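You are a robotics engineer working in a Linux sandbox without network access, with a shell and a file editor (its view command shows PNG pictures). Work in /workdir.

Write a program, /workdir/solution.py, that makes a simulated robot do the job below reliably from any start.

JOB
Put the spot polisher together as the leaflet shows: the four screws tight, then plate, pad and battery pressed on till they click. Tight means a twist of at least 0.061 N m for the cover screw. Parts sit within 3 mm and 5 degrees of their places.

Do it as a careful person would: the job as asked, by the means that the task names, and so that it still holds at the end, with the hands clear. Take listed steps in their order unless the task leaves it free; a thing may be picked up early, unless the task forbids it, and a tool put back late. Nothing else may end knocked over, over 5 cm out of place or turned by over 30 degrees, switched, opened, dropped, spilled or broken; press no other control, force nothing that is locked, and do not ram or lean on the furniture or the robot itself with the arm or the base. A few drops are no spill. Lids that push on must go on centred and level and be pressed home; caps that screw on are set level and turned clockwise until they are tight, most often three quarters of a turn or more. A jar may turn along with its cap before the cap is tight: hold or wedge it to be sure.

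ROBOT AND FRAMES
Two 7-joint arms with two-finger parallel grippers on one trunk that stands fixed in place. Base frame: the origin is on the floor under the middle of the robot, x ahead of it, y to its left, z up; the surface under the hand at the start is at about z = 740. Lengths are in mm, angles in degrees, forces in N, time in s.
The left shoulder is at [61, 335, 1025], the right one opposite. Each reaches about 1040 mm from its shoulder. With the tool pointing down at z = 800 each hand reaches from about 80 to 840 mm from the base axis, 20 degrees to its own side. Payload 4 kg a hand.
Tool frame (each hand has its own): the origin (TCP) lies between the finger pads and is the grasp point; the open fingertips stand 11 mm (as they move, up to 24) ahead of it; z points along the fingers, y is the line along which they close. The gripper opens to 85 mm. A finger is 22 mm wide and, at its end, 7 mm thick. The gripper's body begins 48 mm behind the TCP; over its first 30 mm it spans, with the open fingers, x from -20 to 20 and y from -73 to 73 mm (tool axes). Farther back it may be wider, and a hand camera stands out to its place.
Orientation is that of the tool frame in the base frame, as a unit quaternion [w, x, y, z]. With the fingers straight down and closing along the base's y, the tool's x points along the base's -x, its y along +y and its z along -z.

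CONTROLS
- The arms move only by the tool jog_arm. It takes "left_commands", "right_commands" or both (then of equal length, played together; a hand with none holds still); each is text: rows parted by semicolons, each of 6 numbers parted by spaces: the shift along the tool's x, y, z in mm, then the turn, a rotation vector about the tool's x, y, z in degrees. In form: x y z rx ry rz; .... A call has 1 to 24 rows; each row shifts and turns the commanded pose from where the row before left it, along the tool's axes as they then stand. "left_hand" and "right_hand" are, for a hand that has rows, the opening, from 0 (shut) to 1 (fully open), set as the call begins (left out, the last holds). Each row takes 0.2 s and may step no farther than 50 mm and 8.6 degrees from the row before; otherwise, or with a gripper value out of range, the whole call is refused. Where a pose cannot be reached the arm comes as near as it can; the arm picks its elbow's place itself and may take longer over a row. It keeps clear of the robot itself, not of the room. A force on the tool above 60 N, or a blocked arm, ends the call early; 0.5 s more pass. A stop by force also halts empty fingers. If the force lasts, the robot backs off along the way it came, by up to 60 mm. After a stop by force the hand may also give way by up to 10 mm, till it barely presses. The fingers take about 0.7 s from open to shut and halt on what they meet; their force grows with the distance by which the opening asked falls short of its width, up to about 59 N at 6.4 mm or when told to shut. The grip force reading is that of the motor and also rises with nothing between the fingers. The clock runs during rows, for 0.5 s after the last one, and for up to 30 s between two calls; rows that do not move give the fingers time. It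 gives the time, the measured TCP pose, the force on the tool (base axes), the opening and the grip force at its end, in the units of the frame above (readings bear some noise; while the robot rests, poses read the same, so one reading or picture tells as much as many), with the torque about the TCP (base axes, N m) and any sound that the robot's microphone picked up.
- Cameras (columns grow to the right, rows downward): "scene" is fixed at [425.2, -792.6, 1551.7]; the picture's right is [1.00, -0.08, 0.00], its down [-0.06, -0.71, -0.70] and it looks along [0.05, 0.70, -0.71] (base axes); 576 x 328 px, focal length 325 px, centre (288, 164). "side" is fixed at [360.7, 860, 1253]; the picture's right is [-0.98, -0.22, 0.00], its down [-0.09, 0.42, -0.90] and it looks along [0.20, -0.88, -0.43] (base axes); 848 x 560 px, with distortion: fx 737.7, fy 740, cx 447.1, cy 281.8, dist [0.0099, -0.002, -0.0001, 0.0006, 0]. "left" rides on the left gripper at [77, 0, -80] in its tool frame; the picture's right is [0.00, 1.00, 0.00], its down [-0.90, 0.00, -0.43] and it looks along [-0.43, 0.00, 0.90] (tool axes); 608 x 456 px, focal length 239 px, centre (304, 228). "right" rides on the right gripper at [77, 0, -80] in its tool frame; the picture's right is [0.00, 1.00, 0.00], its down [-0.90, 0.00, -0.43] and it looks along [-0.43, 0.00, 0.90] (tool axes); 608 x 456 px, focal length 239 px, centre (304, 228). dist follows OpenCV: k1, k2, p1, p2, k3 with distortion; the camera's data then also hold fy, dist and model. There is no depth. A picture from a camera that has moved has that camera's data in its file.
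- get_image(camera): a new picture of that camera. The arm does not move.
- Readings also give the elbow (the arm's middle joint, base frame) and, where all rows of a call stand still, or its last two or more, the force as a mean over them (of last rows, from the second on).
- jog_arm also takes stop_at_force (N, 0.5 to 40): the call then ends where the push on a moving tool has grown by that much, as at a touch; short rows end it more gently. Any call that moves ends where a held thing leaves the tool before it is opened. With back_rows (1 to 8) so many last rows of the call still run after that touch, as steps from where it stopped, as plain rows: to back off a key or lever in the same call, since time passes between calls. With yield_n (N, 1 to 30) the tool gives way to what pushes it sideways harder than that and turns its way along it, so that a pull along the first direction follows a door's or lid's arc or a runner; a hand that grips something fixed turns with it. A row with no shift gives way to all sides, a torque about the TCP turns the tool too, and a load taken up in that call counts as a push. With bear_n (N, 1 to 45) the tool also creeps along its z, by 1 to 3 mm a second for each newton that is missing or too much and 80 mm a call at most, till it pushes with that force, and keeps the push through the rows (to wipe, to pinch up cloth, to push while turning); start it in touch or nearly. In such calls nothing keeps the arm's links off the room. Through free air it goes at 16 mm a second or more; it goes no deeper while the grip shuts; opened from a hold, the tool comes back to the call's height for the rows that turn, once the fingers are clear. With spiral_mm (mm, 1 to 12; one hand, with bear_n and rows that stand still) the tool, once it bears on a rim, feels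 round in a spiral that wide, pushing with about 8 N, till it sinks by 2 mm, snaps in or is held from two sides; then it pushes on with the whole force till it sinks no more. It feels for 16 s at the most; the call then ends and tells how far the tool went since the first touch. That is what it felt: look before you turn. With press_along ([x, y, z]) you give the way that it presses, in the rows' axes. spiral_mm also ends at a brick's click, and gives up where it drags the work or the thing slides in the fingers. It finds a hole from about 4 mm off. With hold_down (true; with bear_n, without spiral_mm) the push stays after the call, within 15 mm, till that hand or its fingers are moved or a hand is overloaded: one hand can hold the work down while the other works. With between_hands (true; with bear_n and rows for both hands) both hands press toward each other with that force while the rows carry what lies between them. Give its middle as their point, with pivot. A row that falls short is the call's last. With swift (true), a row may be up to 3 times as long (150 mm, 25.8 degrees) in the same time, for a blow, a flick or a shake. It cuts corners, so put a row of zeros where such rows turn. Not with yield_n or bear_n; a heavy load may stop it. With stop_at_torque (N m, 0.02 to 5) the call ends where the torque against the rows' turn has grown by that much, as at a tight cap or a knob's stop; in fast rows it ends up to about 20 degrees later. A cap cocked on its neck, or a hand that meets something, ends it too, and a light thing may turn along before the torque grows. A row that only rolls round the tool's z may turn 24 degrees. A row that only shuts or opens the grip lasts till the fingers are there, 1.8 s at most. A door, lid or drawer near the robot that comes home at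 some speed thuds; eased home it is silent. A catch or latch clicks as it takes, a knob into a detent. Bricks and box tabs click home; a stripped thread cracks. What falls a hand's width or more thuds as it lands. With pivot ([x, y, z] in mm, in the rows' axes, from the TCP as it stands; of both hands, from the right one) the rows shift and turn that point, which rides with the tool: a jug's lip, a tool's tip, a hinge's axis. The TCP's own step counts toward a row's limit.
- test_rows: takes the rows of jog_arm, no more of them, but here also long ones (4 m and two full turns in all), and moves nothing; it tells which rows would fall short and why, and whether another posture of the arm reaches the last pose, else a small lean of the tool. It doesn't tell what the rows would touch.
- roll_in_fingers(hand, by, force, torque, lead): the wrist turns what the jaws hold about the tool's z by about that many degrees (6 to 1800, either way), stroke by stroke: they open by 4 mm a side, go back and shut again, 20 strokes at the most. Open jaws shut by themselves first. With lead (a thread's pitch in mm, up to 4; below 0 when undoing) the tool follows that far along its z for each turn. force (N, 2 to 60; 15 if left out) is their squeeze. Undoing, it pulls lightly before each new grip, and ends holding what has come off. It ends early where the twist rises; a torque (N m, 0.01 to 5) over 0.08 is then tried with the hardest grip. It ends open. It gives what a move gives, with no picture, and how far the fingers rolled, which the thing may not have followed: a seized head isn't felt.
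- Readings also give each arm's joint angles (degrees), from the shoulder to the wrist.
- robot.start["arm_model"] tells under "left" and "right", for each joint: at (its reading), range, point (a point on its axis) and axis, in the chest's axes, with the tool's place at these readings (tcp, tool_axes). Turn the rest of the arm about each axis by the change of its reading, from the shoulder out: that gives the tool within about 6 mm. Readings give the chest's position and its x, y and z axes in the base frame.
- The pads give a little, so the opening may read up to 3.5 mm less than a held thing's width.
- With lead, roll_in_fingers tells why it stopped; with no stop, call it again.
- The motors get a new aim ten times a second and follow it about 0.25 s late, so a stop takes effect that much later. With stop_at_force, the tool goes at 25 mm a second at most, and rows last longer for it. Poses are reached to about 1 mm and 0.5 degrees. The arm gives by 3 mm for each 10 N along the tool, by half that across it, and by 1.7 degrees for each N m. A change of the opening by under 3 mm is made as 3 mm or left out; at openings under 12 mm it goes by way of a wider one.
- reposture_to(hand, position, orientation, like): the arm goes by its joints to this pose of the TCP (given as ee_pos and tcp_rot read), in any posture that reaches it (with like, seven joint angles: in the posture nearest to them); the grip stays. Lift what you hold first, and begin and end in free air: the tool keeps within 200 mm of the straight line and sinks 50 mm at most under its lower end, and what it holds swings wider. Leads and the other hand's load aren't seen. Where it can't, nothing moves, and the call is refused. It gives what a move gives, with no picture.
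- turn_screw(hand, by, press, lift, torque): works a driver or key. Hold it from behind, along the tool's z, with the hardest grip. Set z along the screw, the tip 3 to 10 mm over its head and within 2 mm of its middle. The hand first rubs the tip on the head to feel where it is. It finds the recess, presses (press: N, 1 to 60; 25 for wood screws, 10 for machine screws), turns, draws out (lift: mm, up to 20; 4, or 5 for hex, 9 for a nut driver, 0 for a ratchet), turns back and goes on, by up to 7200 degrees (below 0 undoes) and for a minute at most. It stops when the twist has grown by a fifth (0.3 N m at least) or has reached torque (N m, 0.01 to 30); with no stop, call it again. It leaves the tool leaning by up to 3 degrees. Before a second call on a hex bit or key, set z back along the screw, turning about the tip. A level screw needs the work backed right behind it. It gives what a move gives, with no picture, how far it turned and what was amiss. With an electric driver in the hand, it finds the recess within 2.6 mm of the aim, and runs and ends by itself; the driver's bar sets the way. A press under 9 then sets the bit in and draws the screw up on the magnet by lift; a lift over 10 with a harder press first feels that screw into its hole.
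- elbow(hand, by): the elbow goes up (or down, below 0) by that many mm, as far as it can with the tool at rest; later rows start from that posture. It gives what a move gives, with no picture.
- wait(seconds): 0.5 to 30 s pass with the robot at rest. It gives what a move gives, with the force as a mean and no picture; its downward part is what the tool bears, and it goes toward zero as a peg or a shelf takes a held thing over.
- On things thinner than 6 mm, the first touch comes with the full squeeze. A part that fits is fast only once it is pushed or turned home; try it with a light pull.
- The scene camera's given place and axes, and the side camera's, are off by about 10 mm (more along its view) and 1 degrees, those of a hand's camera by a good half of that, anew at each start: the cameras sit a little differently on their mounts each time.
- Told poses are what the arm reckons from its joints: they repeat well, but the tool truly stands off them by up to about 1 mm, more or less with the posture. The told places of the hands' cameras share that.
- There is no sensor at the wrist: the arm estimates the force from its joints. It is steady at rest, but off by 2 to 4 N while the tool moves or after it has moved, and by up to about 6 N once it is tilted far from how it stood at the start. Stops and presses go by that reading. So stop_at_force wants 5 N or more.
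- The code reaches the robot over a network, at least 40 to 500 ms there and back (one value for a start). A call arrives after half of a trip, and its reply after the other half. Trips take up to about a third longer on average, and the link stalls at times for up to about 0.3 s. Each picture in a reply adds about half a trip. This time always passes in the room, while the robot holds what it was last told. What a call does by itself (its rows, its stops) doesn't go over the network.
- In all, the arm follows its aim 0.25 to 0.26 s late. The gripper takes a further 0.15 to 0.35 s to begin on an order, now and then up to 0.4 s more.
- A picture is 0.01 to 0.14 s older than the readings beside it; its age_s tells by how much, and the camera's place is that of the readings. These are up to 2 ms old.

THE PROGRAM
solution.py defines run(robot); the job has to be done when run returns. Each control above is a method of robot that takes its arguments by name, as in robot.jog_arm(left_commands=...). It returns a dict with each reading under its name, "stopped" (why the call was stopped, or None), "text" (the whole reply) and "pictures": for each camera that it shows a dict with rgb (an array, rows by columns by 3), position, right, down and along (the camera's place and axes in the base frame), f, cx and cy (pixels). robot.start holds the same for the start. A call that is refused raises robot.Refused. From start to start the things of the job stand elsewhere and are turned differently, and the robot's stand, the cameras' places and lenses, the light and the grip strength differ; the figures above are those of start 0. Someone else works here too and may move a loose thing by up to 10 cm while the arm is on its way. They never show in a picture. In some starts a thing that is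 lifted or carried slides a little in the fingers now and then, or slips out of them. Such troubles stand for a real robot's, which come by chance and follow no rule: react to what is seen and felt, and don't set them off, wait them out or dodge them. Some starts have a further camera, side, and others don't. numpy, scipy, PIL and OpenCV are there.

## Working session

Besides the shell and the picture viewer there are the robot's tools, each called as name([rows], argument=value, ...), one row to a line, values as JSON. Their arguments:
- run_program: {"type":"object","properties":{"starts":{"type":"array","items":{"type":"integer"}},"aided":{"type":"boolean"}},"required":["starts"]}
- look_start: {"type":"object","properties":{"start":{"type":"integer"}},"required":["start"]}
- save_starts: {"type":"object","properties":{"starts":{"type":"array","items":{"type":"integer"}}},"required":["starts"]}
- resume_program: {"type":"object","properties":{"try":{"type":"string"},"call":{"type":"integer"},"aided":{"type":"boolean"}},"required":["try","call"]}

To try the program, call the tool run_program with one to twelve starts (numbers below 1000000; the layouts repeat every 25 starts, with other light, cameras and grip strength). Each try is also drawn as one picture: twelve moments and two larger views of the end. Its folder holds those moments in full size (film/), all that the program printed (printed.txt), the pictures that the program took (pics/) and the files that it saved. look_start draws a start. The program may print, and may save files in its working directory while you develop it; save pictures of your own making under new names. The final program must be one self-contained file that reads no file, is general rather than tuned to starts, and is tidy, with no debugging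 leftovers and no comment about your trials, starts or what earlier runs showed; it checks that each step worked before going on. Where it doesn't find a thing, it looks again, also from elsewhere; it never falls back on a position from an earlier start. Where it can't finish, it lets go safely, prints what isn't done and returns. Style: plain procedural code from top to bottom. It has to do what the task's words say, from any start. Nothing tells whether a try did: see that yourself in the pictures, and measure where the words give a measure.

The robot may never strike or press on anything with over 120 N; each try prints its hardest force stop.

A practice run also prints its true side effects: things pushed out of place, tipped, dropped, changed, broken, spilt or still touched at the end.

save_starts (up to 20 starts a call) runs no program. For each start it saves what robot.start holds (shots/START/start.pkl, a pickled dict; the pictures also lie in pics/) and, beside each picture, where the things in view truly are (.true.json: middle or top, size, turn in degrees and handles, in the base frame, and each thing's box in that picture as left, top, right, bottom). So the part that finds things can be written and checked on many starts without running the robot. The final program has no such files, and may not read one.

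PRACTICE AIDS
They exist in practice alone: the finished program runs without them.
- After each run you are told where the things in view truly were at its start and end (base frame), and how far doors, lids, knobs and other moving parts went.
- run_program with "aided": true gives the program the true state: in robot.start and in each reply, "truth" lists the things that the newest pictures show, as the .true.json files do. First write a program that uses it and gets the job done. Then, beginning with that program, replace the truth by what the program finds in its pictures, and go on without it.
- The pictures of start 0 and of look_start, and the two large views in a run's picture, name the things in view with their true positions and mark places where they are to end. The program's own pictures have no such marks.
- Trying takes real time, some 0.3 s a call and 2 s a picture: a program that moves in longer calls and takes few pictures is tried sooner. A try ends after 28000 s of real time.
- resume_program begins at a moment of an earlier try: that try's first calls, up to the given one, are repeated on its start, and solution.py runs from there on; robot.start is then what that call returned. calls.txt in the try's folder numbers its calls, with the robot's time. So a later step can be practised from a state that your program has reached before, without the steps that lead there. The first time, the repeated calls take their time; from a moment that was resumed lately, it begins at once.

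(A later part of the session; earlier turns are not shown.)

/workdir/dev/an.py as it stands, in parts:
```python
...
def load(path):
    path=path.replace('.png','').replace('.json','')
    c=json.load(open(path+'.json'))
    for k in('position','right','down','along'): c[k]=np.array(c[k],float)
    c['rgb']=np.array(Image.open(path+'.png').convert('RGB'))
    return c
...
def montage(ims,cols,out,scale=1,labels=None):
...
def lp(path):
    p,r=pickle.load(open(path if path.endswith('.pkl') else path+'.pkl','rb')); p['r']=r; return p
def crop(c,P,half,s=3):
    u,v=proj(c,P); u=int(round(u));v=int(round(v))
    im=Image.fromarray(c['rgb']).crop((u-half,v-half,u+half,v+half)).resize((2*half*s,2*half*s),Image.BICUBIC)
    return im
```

View /workdir/tmp/a.png

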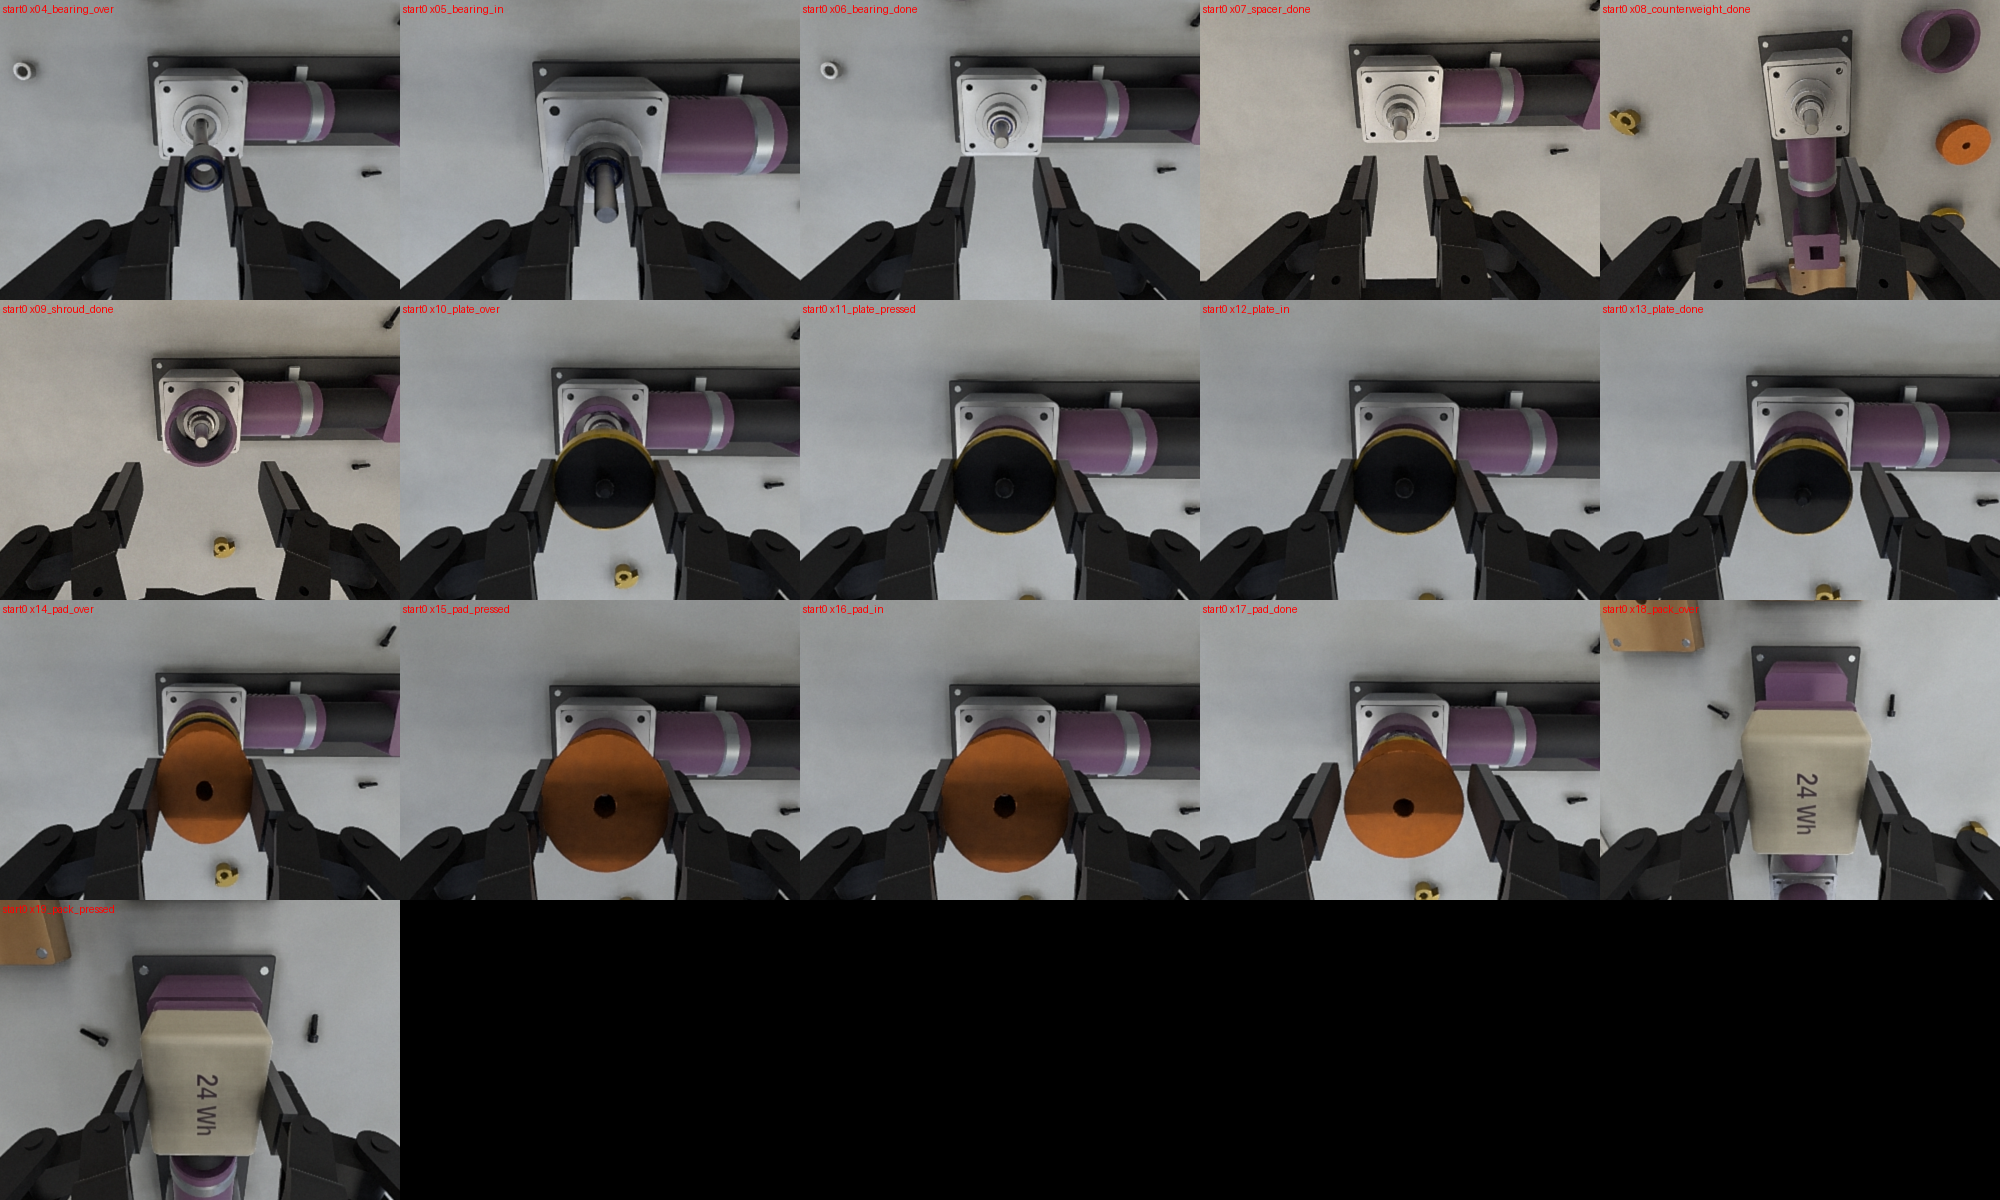

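```bash
cd /workdir
cat > tmp/v8.py <<'E'
import sys; sys.path.insert(0,'dev')
from meas import *
ims=[]
for run,pat,P,half in (('006_start15','pack%ds',None,90),('006_start6','plate%db',None,70),('006_start6','shroud%dh',None,70),('006_start15','gear%ds',None,90),('006_start5','gear%ds',None,90),('006_start0','counterweight%db',None,45)):
    name={'pac':'battery','pla':'plate','shr':'shroud','gea':'spindle gear','cou':'counter'}[pat[:3]]
    st=run.split('start')[1]
    tr=json.load(open(f'shots/{st}/pics/000_scene.true.json')); tr=tr if isinstance(tr,list) else tr.get('things',tr)
    c=[t for t in tr if name in t['name']][0]['centre']
    for k in range(5):
        v=lp(f'runs/{run}/'+pat%k); ims.append(crop(v,c,half,1).resize((300,300),Image.BICUBIC))
montage(ims,6,'tmp/a.png')
E
python3 tmp/v8.py
```

```text
(no output)
```

View /workdir/tmp/a.png

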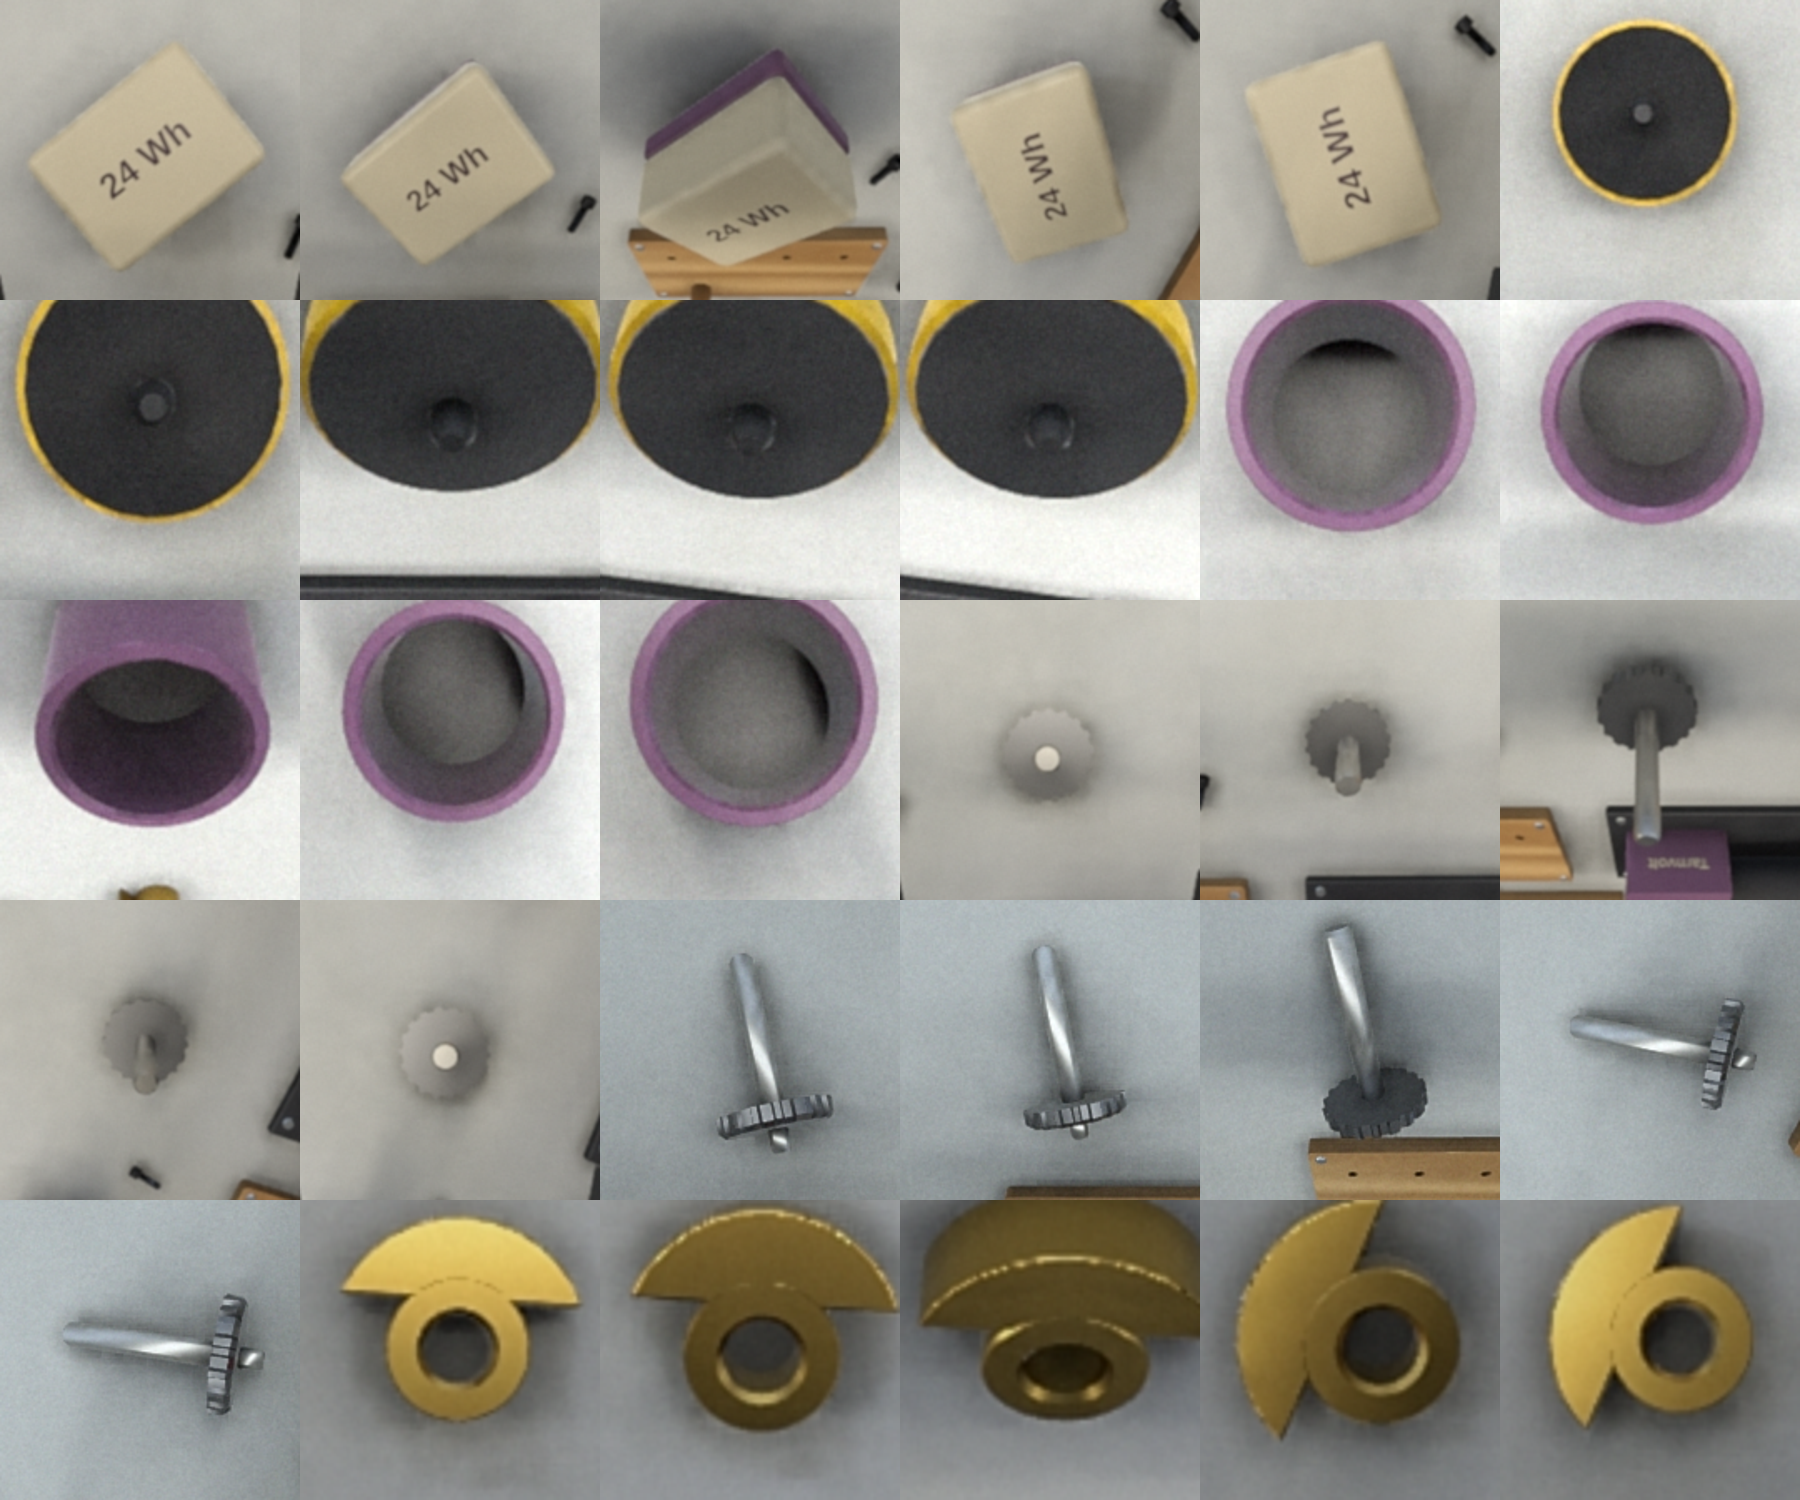

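```bash
cd /workdir && ls && ls src dev runs
```

```text
dev
pics
runs
shots
solution.py
src
start0
tmp
dev:
an.py
base.py
build.py
exp1.py
exp2.py
exp3.py
exp4.py
exp5.py
exp_survey.py
meas.py
mo.py
xh.py

runs:
002_start1
004_start0
005_start0
006_start0
006_start15
006_start5
006_start6
007_start25
008_start0
008_start1
008_start14
008_start17
008_start18
008_start20
008_start22
008_start4
008_start5
008_start6
008_start7
008_start9
009_start0
010_start0
011_start0
011_start25
011_start50
011_start75
012_start75
013_start75
014_start75
015_start0
015_start25
015_start50
015_start75

src:
10_head.py
20_arm.py
```

```bash
cd /workdir && cat src/10_head.py src/20_arm.py dev/build.py dev/xh.py dev/mo.py
```

```text
"""Assembles the spot polisher. Lengths are in mm, angles in degrees, poses are 4 x 4 matrices."""
import itertools

import cv2
import numpy as np
from scipy.spatial.transform import Rotation

HANDS = ("left", "right")
SIDE = {"left": 1, "right": -1}
UP = np.array([0.0, 0.0, 1.0])
DOWN = np.diag([-1.0, 1.0, -1.0, 1.0])
S = {}


class Trouble(Exception):
    """A step did not work out."""


# ---------------------------------------------------------------- poses

def shift(x=0.0, y=0.0, z=0.0):
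    T = np.eye(4)
    T[:3, 3] = x, y, z
    return T


def turn(x=0.0, y=0.0, z=0.0):
    T = np.eye(4)
    T[:3, :3] = cv2.Rodrigues(np.radians([x, y, z], dtype=float))[0]
    return T


def nudge(step):
    return shift(*step[:3]) @ turn(*step[3:])


def inv(T):
    out = np.eye(4)
    out[:3, :3] = T[:3, :3].T
    out[:3, 3] = -T[:3, :3].T @ T[:3, 3]
    return out


def carry(T, points):
    return np.asarray(points, float) @ T[:3, :3].T + T[:3, 3]


def rotvec(T):
    return Rotation.from_matrix(T[:3, :3]).as_rotvec(degrees=True)


def norm(v):
    return np.sqrt(np.sum(np.square(v), axis=-1))


def unit(v):
    return v / (norm(v)[..., None] + 1e-9)


def wrap(angle, period=360.0):
    return (angle + period / 2) % period - period / 2


def heading(v):
    return np.degrees(np.arctan2(v[1], v[0]))


def angle_between(a, b):
    return np.degrees(np.arccos(np.clip(unit(a) @ unit(b), -1, 1)))


def swing(a, b):
    """The shortest turn that takes direction a to direction b."""
    return turn(*(unit(np.cross(a, b)) * angle_between(a, b)))


def apart(A, B):
    return norm(A[:3, 3] - B[:3, 3]), norm(rotvec(inv(A) @ B))


def tool_pose(place, yaw, lean=0.0):
    """Fingers down, camera on the side that yaw names, fingers leaning toward that side by lean."""
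    return shift(*place) @ turn(z=yaw) @ turn(y=-lean) @ turn(z=180) @ DOWN


# ---------------------------------------------------------------- arms

def posture(hand, T):
    """Shoulder-to-wrist distance, forearm roll, wrist bend and hand roll with the elbow up."""
    z = T[:3, 2]
    span = T[:3, 3] - 309.5 * z - S["shoulder"][hand]
    reach = norm(span)
    along = min((reach ** 2 + 420.8 ** 2 - 314.3 ** 2) / (2 * reach), 420.0)
    hinge = unit(np.cross(UP, span))
    elbow = (along * span + np.sqrt(420.8 ** 2 - along ** 2) * np.cross(span, hinge)) / reach
    forearm = unit(span - elbow)
    bend_axis = unit(np.cross(forearm, z))
    roll = heading([bend_axis @ -T[:3, 1], bend_axis @ -T[:3, 0]])
    return reach, angle_between(hinge, bend_axis), angle_between(forearm, z), roll


def strain(hand, T):
    """How awkward a pose is for an arm; infinite where it is out of reach."""
    reach, forearm_roll, bend, roll = posture(hand, T)
    wrist = T[:3, 3] - 309.5 * T[:3, 2]
    if not (330 < reach < 724 and forearm_roll < 100 and 22 < bend < 111 and wrist[0] > 230):
        return np.inf
    return (roll / 150) ** 4 + (forearm_roll / 100) ** 2 + max(0, reach - 680) / 60


def call(name, **args):
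    reply = getattr(S["robot"], name)(**args)
    S["reading"].update({k: v for k, v in reply.items() if k.startswith(HANDS)})
    return reply


def where(hand):
    w, x, y, z = S["reading"][hand + "_tcp_rot"]
    T = shift(*S["reading"][hand + "_ee_pos"])
    T[:3, :3] = Rotation.from_quat([x, y, z, w]).as_matrix()
    return T


def opening(hand):
    return S["reading"][hand + "_grip_width"]


def jog(hand, poses, width=None, **options):
    """Plays the poses as rows. Gives the last reply; it is marked as stopped if the arm fell short."""
    for first in range(0, len(poses), 24):
        rows = []
        for T in poses[first:first + 24]:
            step = inv(S["aim"][hand]) @ T
            rows.append(" ".join("%.3f" % v for v in (*step[:3, 3], *rotvec(step))))
            S["aim"][hand] = T
        args = dict(options, **{hand + "_commands": "; ".join(rows)})
        if width is not None and first == 0:
            args[hand + "_hand"] = float(np.clip(width / 85, 0, 1))
        reply = call("jog_arm", **args)
        if reply["stopped"] or "out of reach" in reply["text"]:
            S["aim"][hand] = where(hand)
            return dict(reply, stopped=reply["stopped"] or "out of reach")
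    return reply


def resync(hand):
    """In free air, brings the reckoned aim back to where the tool stands."""
    off, twist = apart(where(hand), S["aim"][hand])
    if off > 1.6 or twist > 0.7:
        S["aim"][hand] = where(hand)


def between(A, B, stride=45.0, extra=0.0):
    """Poses along the straight way from A to B; extra adds whole turns about the vertical."""
    leans = [rotvec(swing(-UP, T[:3, 2])) for T in (A, B)]
    yaws = [heading((turn(*-lean) @ T)[:3, 0]) for lean, T in zip(leans, (A, B))]
    spin = wrap(yaws[1] - yaws[0]) + extra
    count = int(max(norm(B[:3, 3] - A[:3, 3]) / stride, np.hypot(norm(leans[1] - leans[0]), spin) / 7.5)) + 1
    return [turn(*(leans[0] + t * (leans[1] - leans[0]))) @ turn(z=yaws[0] + t * spin + 180) @ DOWN
            + shift(*(A[:3, 3] + t * (B[:3, 3] - A[:3, 3]))) - np.eye(4)
            for t in np.arange(1, count + 1) / count]


def way(hand, A, B, stride=45.0, roll=None):
    """The way from A to B on which the hand does not roll past its stop."""
    poses = between(A, B, stride)
    rolls = np.unwrap([posture(hand, A)[3] if roll is None else roll] + [posture(hand, T)[3] for T in poses], period=360)
    over = 360 * round((rolls[-1] - posture(hand, B)[3]) / 360)
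    return between(A, B, stride, over) if over else poses


def hand_roll(hand):
    return SIDE[hand] * S["reading"][hand + "_joint angles"][6]


def move(hand, targets, stride=45.0, width=None, **options):
    """Goes through the targets on straight ways; tells whether it arrived."""
    poses, last, roll = [], S["aim"][hand], hand_roll(hand)
    for T in targets:
        poses += way(hand, last, T, stride, roll)
        last, roll = T, None
    return not jog(hand, poses, width, **options)["stopped"]
import sys,glob
parts=sorted(glob.glob('/workdir/src/*.py'))+['/workdir/'+a for a in sys.argv[1:]]
open('/workdir/solution.py','w').write(''.join(open(p).read() for p in parts))

import pickle, os
from PIL import Image
np.set_printoptions(precision=1,suppress=True,linewidth=170)
START=int(os.getcwd().split('start')[-1]) if 'start' in os.getcwd() else -1
def log(*a): print(*a,file=open('log.txt','a'))
def setup(robot):
    S.update(robot=robot,reading=dict(robot.start),shoulder={h:np.array([61,335.*SIDE[h],1025]) for h in HANDS})
    S['aim']={h:where(h) for h in HANDS}; S['n']=0; S['T']={}
    if robot.start.get('truth'): take_truth(robot.start['truth'])
def take_truth(tr):
    for t in tr:
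        if t['name']!='cover screw': S['T'][t['name']]=t
    S['screws']=[t for t in tr if t['name']=='cover screw']
def snap(tag,cam,show=()):
    r=S['robot'].get_image(camera=cam); p=r['pictures'][cam]; S['n']+=1
    Image.fromarray(p['rgb']).save('x%02d_%s.png'%(S['n'],tag))
    if cam in HANDS: pickle.dump(dict(hand=cam,pic=p,tool=where(cam),width=opening(cam),truth=r.get('truth')),open('x%02d_%s.pkl'%(S['n'],tag),'wb'))
    if r.get('truth'):
        take_truth(r['truth'])
        for t in r['truth']:
            if any(s in t['name'] for s in show): log('   truth',t['name'],t['centre'],'yaw',t['yaw'],'tilt',t['tilt'],t['foot_top_z'])
def tipz(width):
    s=np.sin(np.radians(-5.9))+width/2/57.15
    return 11+57.15*(np.sqrt(1-s*s)-np.cos(np.radians(39.9)))
def rep(tag,h,r):
    extra={k:v for k,v in r.items() if not k.startswith(HANDS) and k not in('text','pictures','truth','clock','stopped','chest position','chest axes')}
    log(tag,'t=%.0f'%r['clock'],where(h)[:3,3],'F',r[h+'_force'],'M',r[h+'_wrist_torque'],'w',opening(h),'g',r[h+'_grip_force'],(r['stopped'] or '')[:60],extra or '')
def at(T,dz=0,z=None):
    T=T.copy(); T[2,3]=(T[2,3] if z is None else z)+dz; return T
def go(h,*Ts,width=None,stride=45,**o):
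    poses,last,roll=[],S['aim'][h],hand_roll(h)
    for T in Ts:
        poses+=way(h,last,T,stride,roll); last,roll=T,None
    r=jog(h,poses,width,**o)
    if r['stopped'] and 'stop_at_force' not in o: rep('  STOP',h,r)
    return r
def grip(h,w,n=4):
    return jog(h,[S['aim'][h]]*n,w)
def bear(h,n,rows=3,**o):
    return jog(h,[S['aim'][h]]*rows,None,bear_n=n,**o)
def park(h):
    go(h,at(S['aim'][h],z=max(980,S['aim'][h][2,3])),tool_pose((400,450*SIDE[h],1000),0))

def part(name,h,w,tip,yaw,lean,ztip,force,P,pyaw=None,off=(0,0),rel=8,hi=940,squeeze=0,pics=False):
    T=S['T']; c=np.array(T[name]['centre'])+[*off,0]
    pyaw=yaw if pyaw is None else pyaw
    G=tool_pose((c[0],c[1],tip),yaw,lean)@shift(z=-tipz(w))
    go(h,at(S['aim'][h],z=max(hi,S['aim'][h][2,3])),at(G,z=hi),at(G,30),width=min(85,w+20)); resync(h); go(h,G,stride=15)
    r=grip(h,squeeze,1); rep(name+' grasp',h,r)
    go(h,at(G,20),stride=10)
    Q=tool_pose((P[0],P[1],ztip),pyaw,lean)@shift(z=-tipz(w))
    r=go(h,at(G,z=hi),at(Q,z=hi),at(Q,65 if ztip<850 else 35))
    if pics: snap(name.split()[-1]+'_over',h,[name])
    r=go(h,at(Q,-3),stop_at_force=8,stride=10); rep('  touch',h,r)
    if force>10:
        for f in (15,30,45):
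            r=bear(h,f,8); rep('  bear %d'%f,h,r)
        S['aim'][h]=where(h)
        if pics: snap(name.split()[-1]+'_pressed',h,[name])
        for k in range(8):
            r=jog(h,[at(S['aim'][h],4)]*2)
            if r[h+'_force'][2]<8: break
        rep('  eased',h,r)
    if pics: snap(name.split()[-1]+'_in',h,[name])
    r=grip(h,min(85,w+rel))
    go(h,at(S['aim'][h],z=hi)); resync(h); snap(name.split()[-1]+'_done',h,[name])
import sys,glob; sys.path.insert(0,'/workdir/dev')
from an import *
# usage: mo.py run pattern [cols] [scale] [l,t,r,b]
run,pat=sys.argv[1:3]
fs=sorted(f for p in pat.split(',') for f in glob.glob(f'/workdir/runs/{run}/{p}.png'))
cols=int(sys.argv[3]) if len(sys.argv)>3 else 4
sc=float(sys.argv[4]) if len(sys.argv)>4 else 1
ims=[Image.open(f).convert('RGB') for f in fs]
if len(sys.argv)>5: ims=[i.crop(tuple(map(int,sys.argv[5].split(',')))) for i in ims]
montage(ims,cols,'/workdir/tmp/a.png',sc,[f.split('/')[-2][4:]+' '+os.path.basename(f)[:-4] for f in fs])
```

```bash
cd /workdir && cat dev/an.py dev/meas.py && cat dev/exp4.py && ls runs/008_start0 runs/006_start0 runs/015_start0 shots/0 shots/0/pics
```

```text
import numpy as np, cv2, json, glob, os
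from PIL import Image, ImageDraw
def load(path):
    path=path.replace('.png','').replace('.json','')
    c=json.load(open(path+'.json'))
    for k in('position','right','down','along'): c[k]=np.array(c[k],float)
    c['rgb']=np.array(Image.open(path+'.png').convert('RGB'))
    return c
def ray(c,u,v):
    d=c['along']+(u-c['cx'])/c['f']*c['right']+(v-c['cy'])/c.get('fy',c['f'])*c['down']
    return d/np.linalg.norm(d)
def onz(c,u,v,z):
    d=ray(c,u,v); return c['position']+d*(z-c['position'][2])/d[2]
def proj(c,P):
    d=np.asarray(P,float)-c['position']; z=d@c['along']
    return np.stack([c['cx']+c['f']*(d@c['right'])/z,c['cy']+c.get('fy',c['f'])*(d@c['down'])/z],-1)
def tri(obs):
    A=np.zeros((3,3));b=np.zeros(3)
    for c,u,v in obs:
        d=ray(c,u,v);M=np.eye(3)-np.outer(d,d);A+=M;b+=M@c['position']
    return np.linalg.solve(A,b)
def montage(ims,cols,out,scale=1,labels=None):
    ims=[Image.open(i).convert('RGB') if isinstance(i,str) else (Image.fromarray(i) if isinstance(i,np.ndarray) else i) for i in ims]
    ims=[i.resize((int(i.width*scale),int(i.height*scale)),Image.BICUBIC) for i in ims]
    w=max(i.width for i in ims);h=max(i.height for i in ims)
    m=Image.new('RGB',(w*cols,h*((len(ims)+cols-1)//cols)))
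    for k,i in enumerate(ims):
        if labels: ImageDraw.Draw(i).text((3,3),str(labels[k]),fill=(255,0,0))
        m.paste(i,((k%cols)*w,(k//cols)*h))
    m.save(out)
def ortho(c,x0,x1,y0,y1,z,s):
    xs=np.arange(x1,x0,-1/s);ys=np.arange(y1,y0,-1/s)
    X,Y=np.meshgrid(xs,ys,indexing='ij')
    uv=proj(c,np.stack([X,Y,np.full_like(X,z)],-1)).astype(np.float32)
    return cv2.remap(c['rgb'],uv[...,0]-.5,uv[...,1]-.5,cv2.INTER_CUBIC)
import pickle
def lp(path):
    p,r=pickle.load(open(path if path.endswith('.pkl') else path+'.pkl','rb')); p['r']=r; return p
def crop(c,P,half,s=3):
    u,v=proj(c,P); u=int(round(u));v=int(round(v))
    im=Image.fromarray(c['rgb']).crop((u-half,v-half,u+half,v+half)).resize((2*half*s,2*half*s),Image.BICUBIC)
    return im
import sys; sys.path.insert(0,'dev')
from an import *
from base import q2m,rz,ry,rx,DOWN,Rot
from scipy.ndimage import map_coordinates
from scipy.optimize import least_squares
MR=np.array([[0,1,0],[-0.9026,0,-0.4305],[-0.4305,0,0.9026]]).T
MP=np.array([77,0,-80.])
def mkview(path,h):
    c=lp(path); r=c['r']
    Rc=np.stack([c['right'],c['down'],c['along']],1); Rc=Rot.from_matrix(Rc).as_matrix()
    return dict(img=cv2.GaussianBlur(c['rgb'].astype(np.float32),(0,0),0.6),rgb=c['rgb'],Rc=Rc,pc=c['position'],f=c['f'],r=r)
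def cam(v,cal):
    return v['pc']+v['Rc']@cal[:3], v['Rc']@Rot.from_rotvec(cal[3:6],degrees=True).as_matrix(), v['f']*(1+cal[6]/100)
def pj(v,cal,P):
    p,R,f=cam(v,cal); d=(P-p)@R
    return np.array([303.5,227.5])+f*d[...,:2]/d[...,2:]
def circ(c,r,n=40,a0=0,a1=360):
    a=np.radians(np.linspace(a0,a1,n,endpoint=False))
    return np.array(c)+r*np.stack([np.cos(a),np.sin(a),0*a],1),np.stack([-np.sin(a),np.cos(a),0*a],1)
def seg(p,q,n=12):
    p=np.array(p,float);q=np.array(q,float);t=(np.arange(n)+.5)/n
    return p+t[:,None]*(q-p),np.tile((q-p)/np.linalg.norm(q-p),(n,1))
def rect(c,hx,hy,gap=5):
    c=np.array(c,float)
    return cat([seg(c+[s*hx,-hy+gap,0],c+[s*hx,hy-gap,0]) for s in(1,-1)]+[seg(c+[-hx+gap,s*hy,0],c+[hx-gap,s*hy,0]) for s in(1,-1)])
def cat(l): return np.concatenate([a for a,b in l]),np.concatenate([b for a,b in l])
def place(PT,c,yaw,R=None):
    R=rz(yaw) if R is None else R
    return PT[0]@R.T+c,PT[1]@R.T
def search(v,cal,P,T,reach):
    u=pj(v,cal,P);t=pj(v,cal,P+.1*T)-u;t/=np.linalg.norm(t,axis=1)[:,None];n=np.stack([-t[:,1],t[:,0]],1)
    s=np.arange(-reach-1,reach+1.01,.25)
    q=u[:,None]+s[None,:,None]*n[:,None]
    pr=np.stack([map_coordinates(v['img'][...,k],[q[...,1],q[...,0]],order=1,mode='nearest') for k in range(3)],-1)
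    g=np.linalg.norm(pr[:,4:]-pr[:,:-4],axis=-1);s=s[2:-2]
    k=np.argmax(g*np.exp(-.5*(s/reach)**2),1)
    w=g**4*np.exp(-.5*((s[None]-s[k][:,None])/.8)**2)
    off=(w*s).sum(1)/(w.sum(1)+1e-9)
    return u+off[:,None]*n,n,np.minimum(g[np.arange(len(k)),k]/15,1)*(u[:,0]>3)*(u[:,0]<604)*(u[:,1]>3)*(u[:,1]<452)
def solve(jobs,x,free,reaches=(6,4,3,2,1.5,1.5),prior={}):
    # jobs: list of (view, calfn(x), modelfn(x,eye))
    x=dict(x)
    for reach in reaches:
        ts=[search(v,cf(x),*mf(x,cam(v,cf(x))[0]),reach) for v,cf,mf in jobs]
        def res(z):
            y=dict(x);y.update(zip(free,z))
            return np.concatenate([((pj(v,cf(y),mf(y,cam(v,cf(y))[0])[0])-u)*n).sum(1)*w for (v,cf,mf),(u,n,w) in zip(jobs,ts)]+[np.array([(y[k]-m)/s for k,(m,s) in prior.items()])])
        o=least_squares(res,[x[k] for k in free],loss='cauchy',f_scale=reach/4,max_nfev=8,x_scale=1.0)
        x.update(zip(free,o.x))
    print('median res',np.median(abs(o.fun)).round(3),{k:round(float(x[k]),2) for k in free})
    return x
def show(v,cal,P,s=4,pad=12):
    u=pj(v,cal,P);lo=np.floor(u.min(0)-pad).astype(int);hi=np.ceil(u.max(0)+pad).astype(int)
    s=min(s,440/max(hi-lo))
    im=Image.fromarray(v['rgb']).crop((*lo,*hi));im=im.resize((int(im.width*s),int(im.height*s)),Image.BICUBIC);d=ImageDraw.Draw(im)
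    for a,b in (u-lo+.5)*s: d.point((a,b),fill=(255,0,0)); d.point((a+1,b),fill=(0,255,0))
    return im
def ld(run,name):
    out=pickle.load(open(f'runs/{run}/{name}.pkl','rb'))
    for o in out:
        c=o['pic']; c['rgb']=cv2.imdecode(c['rgb'],1)
        Rc=Rot.from_matrix(np.stack([c['right'],c['down'],c['along']],1)).as_matrix()
        o.update(img=cv2.GaussianBlur(c['rgb'].astype(np.float32),(0,0),0.6),rgb=c['rgb'],Rc=Rc,pc=np.array(c['position']),f=c['f'])
    return out
def run(robot):
    setup(robot); h='left'
    hole=np.array([553,13,0.])
    def pose(phi,tip): return tool_pose((hole[0],hole[1],tip+24.1),45+phi)@shift(x=-6.)
    go(h,at(S['aim'][h],z=920),at(pose(0,0),z=920),at(pose(0,0),z=870),width=14); resync(h)
    A=60; tip=809
    go(h,pose(0,tip),stride=15); snap('ready',h)
    go(h,pose(A,tip))
    for k in range(30):
        r=jog(h,[S['aim'][h]]+[pose(A-2*A*t,tip) for t in np.arange(1,7)/6],0,swift=True); rep('turn %d'%k,h,r)
        if k%5==0 or k>18: snap('t',h,['screw'])
        if r['stopped']: grip(h,13); go(h,pose(-A,tip))
        r=jog(h,[S['aim'][h]]+[pose(-A+2*A*t,tip) for t in np.arange(1,7)/6],13,swift=True)
        if k>18 or r['stopped']: rep('   back',h,r)
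    snap('end',h,['screw'])
runs/006_start0:
H0.pkl
H1.pkl
H2.pkl
H3.pkl
H4.pkl
bearing0s.pkl
bearing1s.pkl
bearing2s.pkl
bearing3s.pkl
bearing4s.pkl
calls.txt
counterweight0b.pkl
counterweight1b.pkl
counterweight2b.pkl
counterweight3b.pkl
counterweight4b.pkl
cover0g.pkl
cover1g.pkl
cover2g.pkl
cover3g.pkl
cover4g.pkl
film
film.png
pics
printed.txt
screw0c.pkl
screw1c.pkl
screw2c.pkl
screw3c.pkl
screw4c.pkl
solution.py
spacer0s.pkl
spacer1s.pkl
spacer2s.pkl
spacer3s.pkl
spacer4s.pkl

runs/008_start0:
calls.txt
close.pkl
film
film.png
log.txt
pics
printed.txt
solution.py
survey.pkl

runs/015_start0:
calls.txt
film
film.png
log.txt
pics
printed.txt
solution.py
x01_bearing_done.pkl
x01_bearing_done.png
x02_gear_done.pkl
x02_gear_done.png
x03_cover_done.pkl
x03_cover_done.png
x04_bearing_over.pkl
x04_bearing_over.png
x05_bearing_in.pkl
x05_bearing_in.png
x06_bearing_done.pkl
x06_bearing_done.png
x07_spacer_done.pkl
x07_spacer_done.png
x08_counterweight_done.pkl
x08_counterweight_done.png
x09_shroud_done.pkl
x09_shroud_done.png
x10_plate_over.pkl
x10_plate_over.png
x11_plate_pressed.pkl
x11_plate_pressed.png
x12_plate_in.pkl
x12_plate_in.png
x13_plate_done.pkl
x13_plate_done.png
x14_pad_over.pkl
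x14_pad_over.png
x15_pad_pressed.pkl
x15_pad_pressed.png
x16_pad_in.pkl
x16_pad_in.png
x17_pad_done.pkl
x17_pad_done.png
x18_pack_over.pkl
x18_pack_over.png
x19_pack_pressed.pkl
x19_pack_pressed.png
x20_pack_in.pkl
x20_pack_in.png
x21_pack_done.pkl
x21_pack_done.png
x22_end.png

shots/0:
pics
start.pkl

shots/0/pics:
000_left.json
000_left.png
000_left.true.json
000_right.json
000_right.png
000_right.true.json
000_scene.json
000_scene.png
000_scene.true.json
000_side.json
000_side.png
000_side.true.json
```

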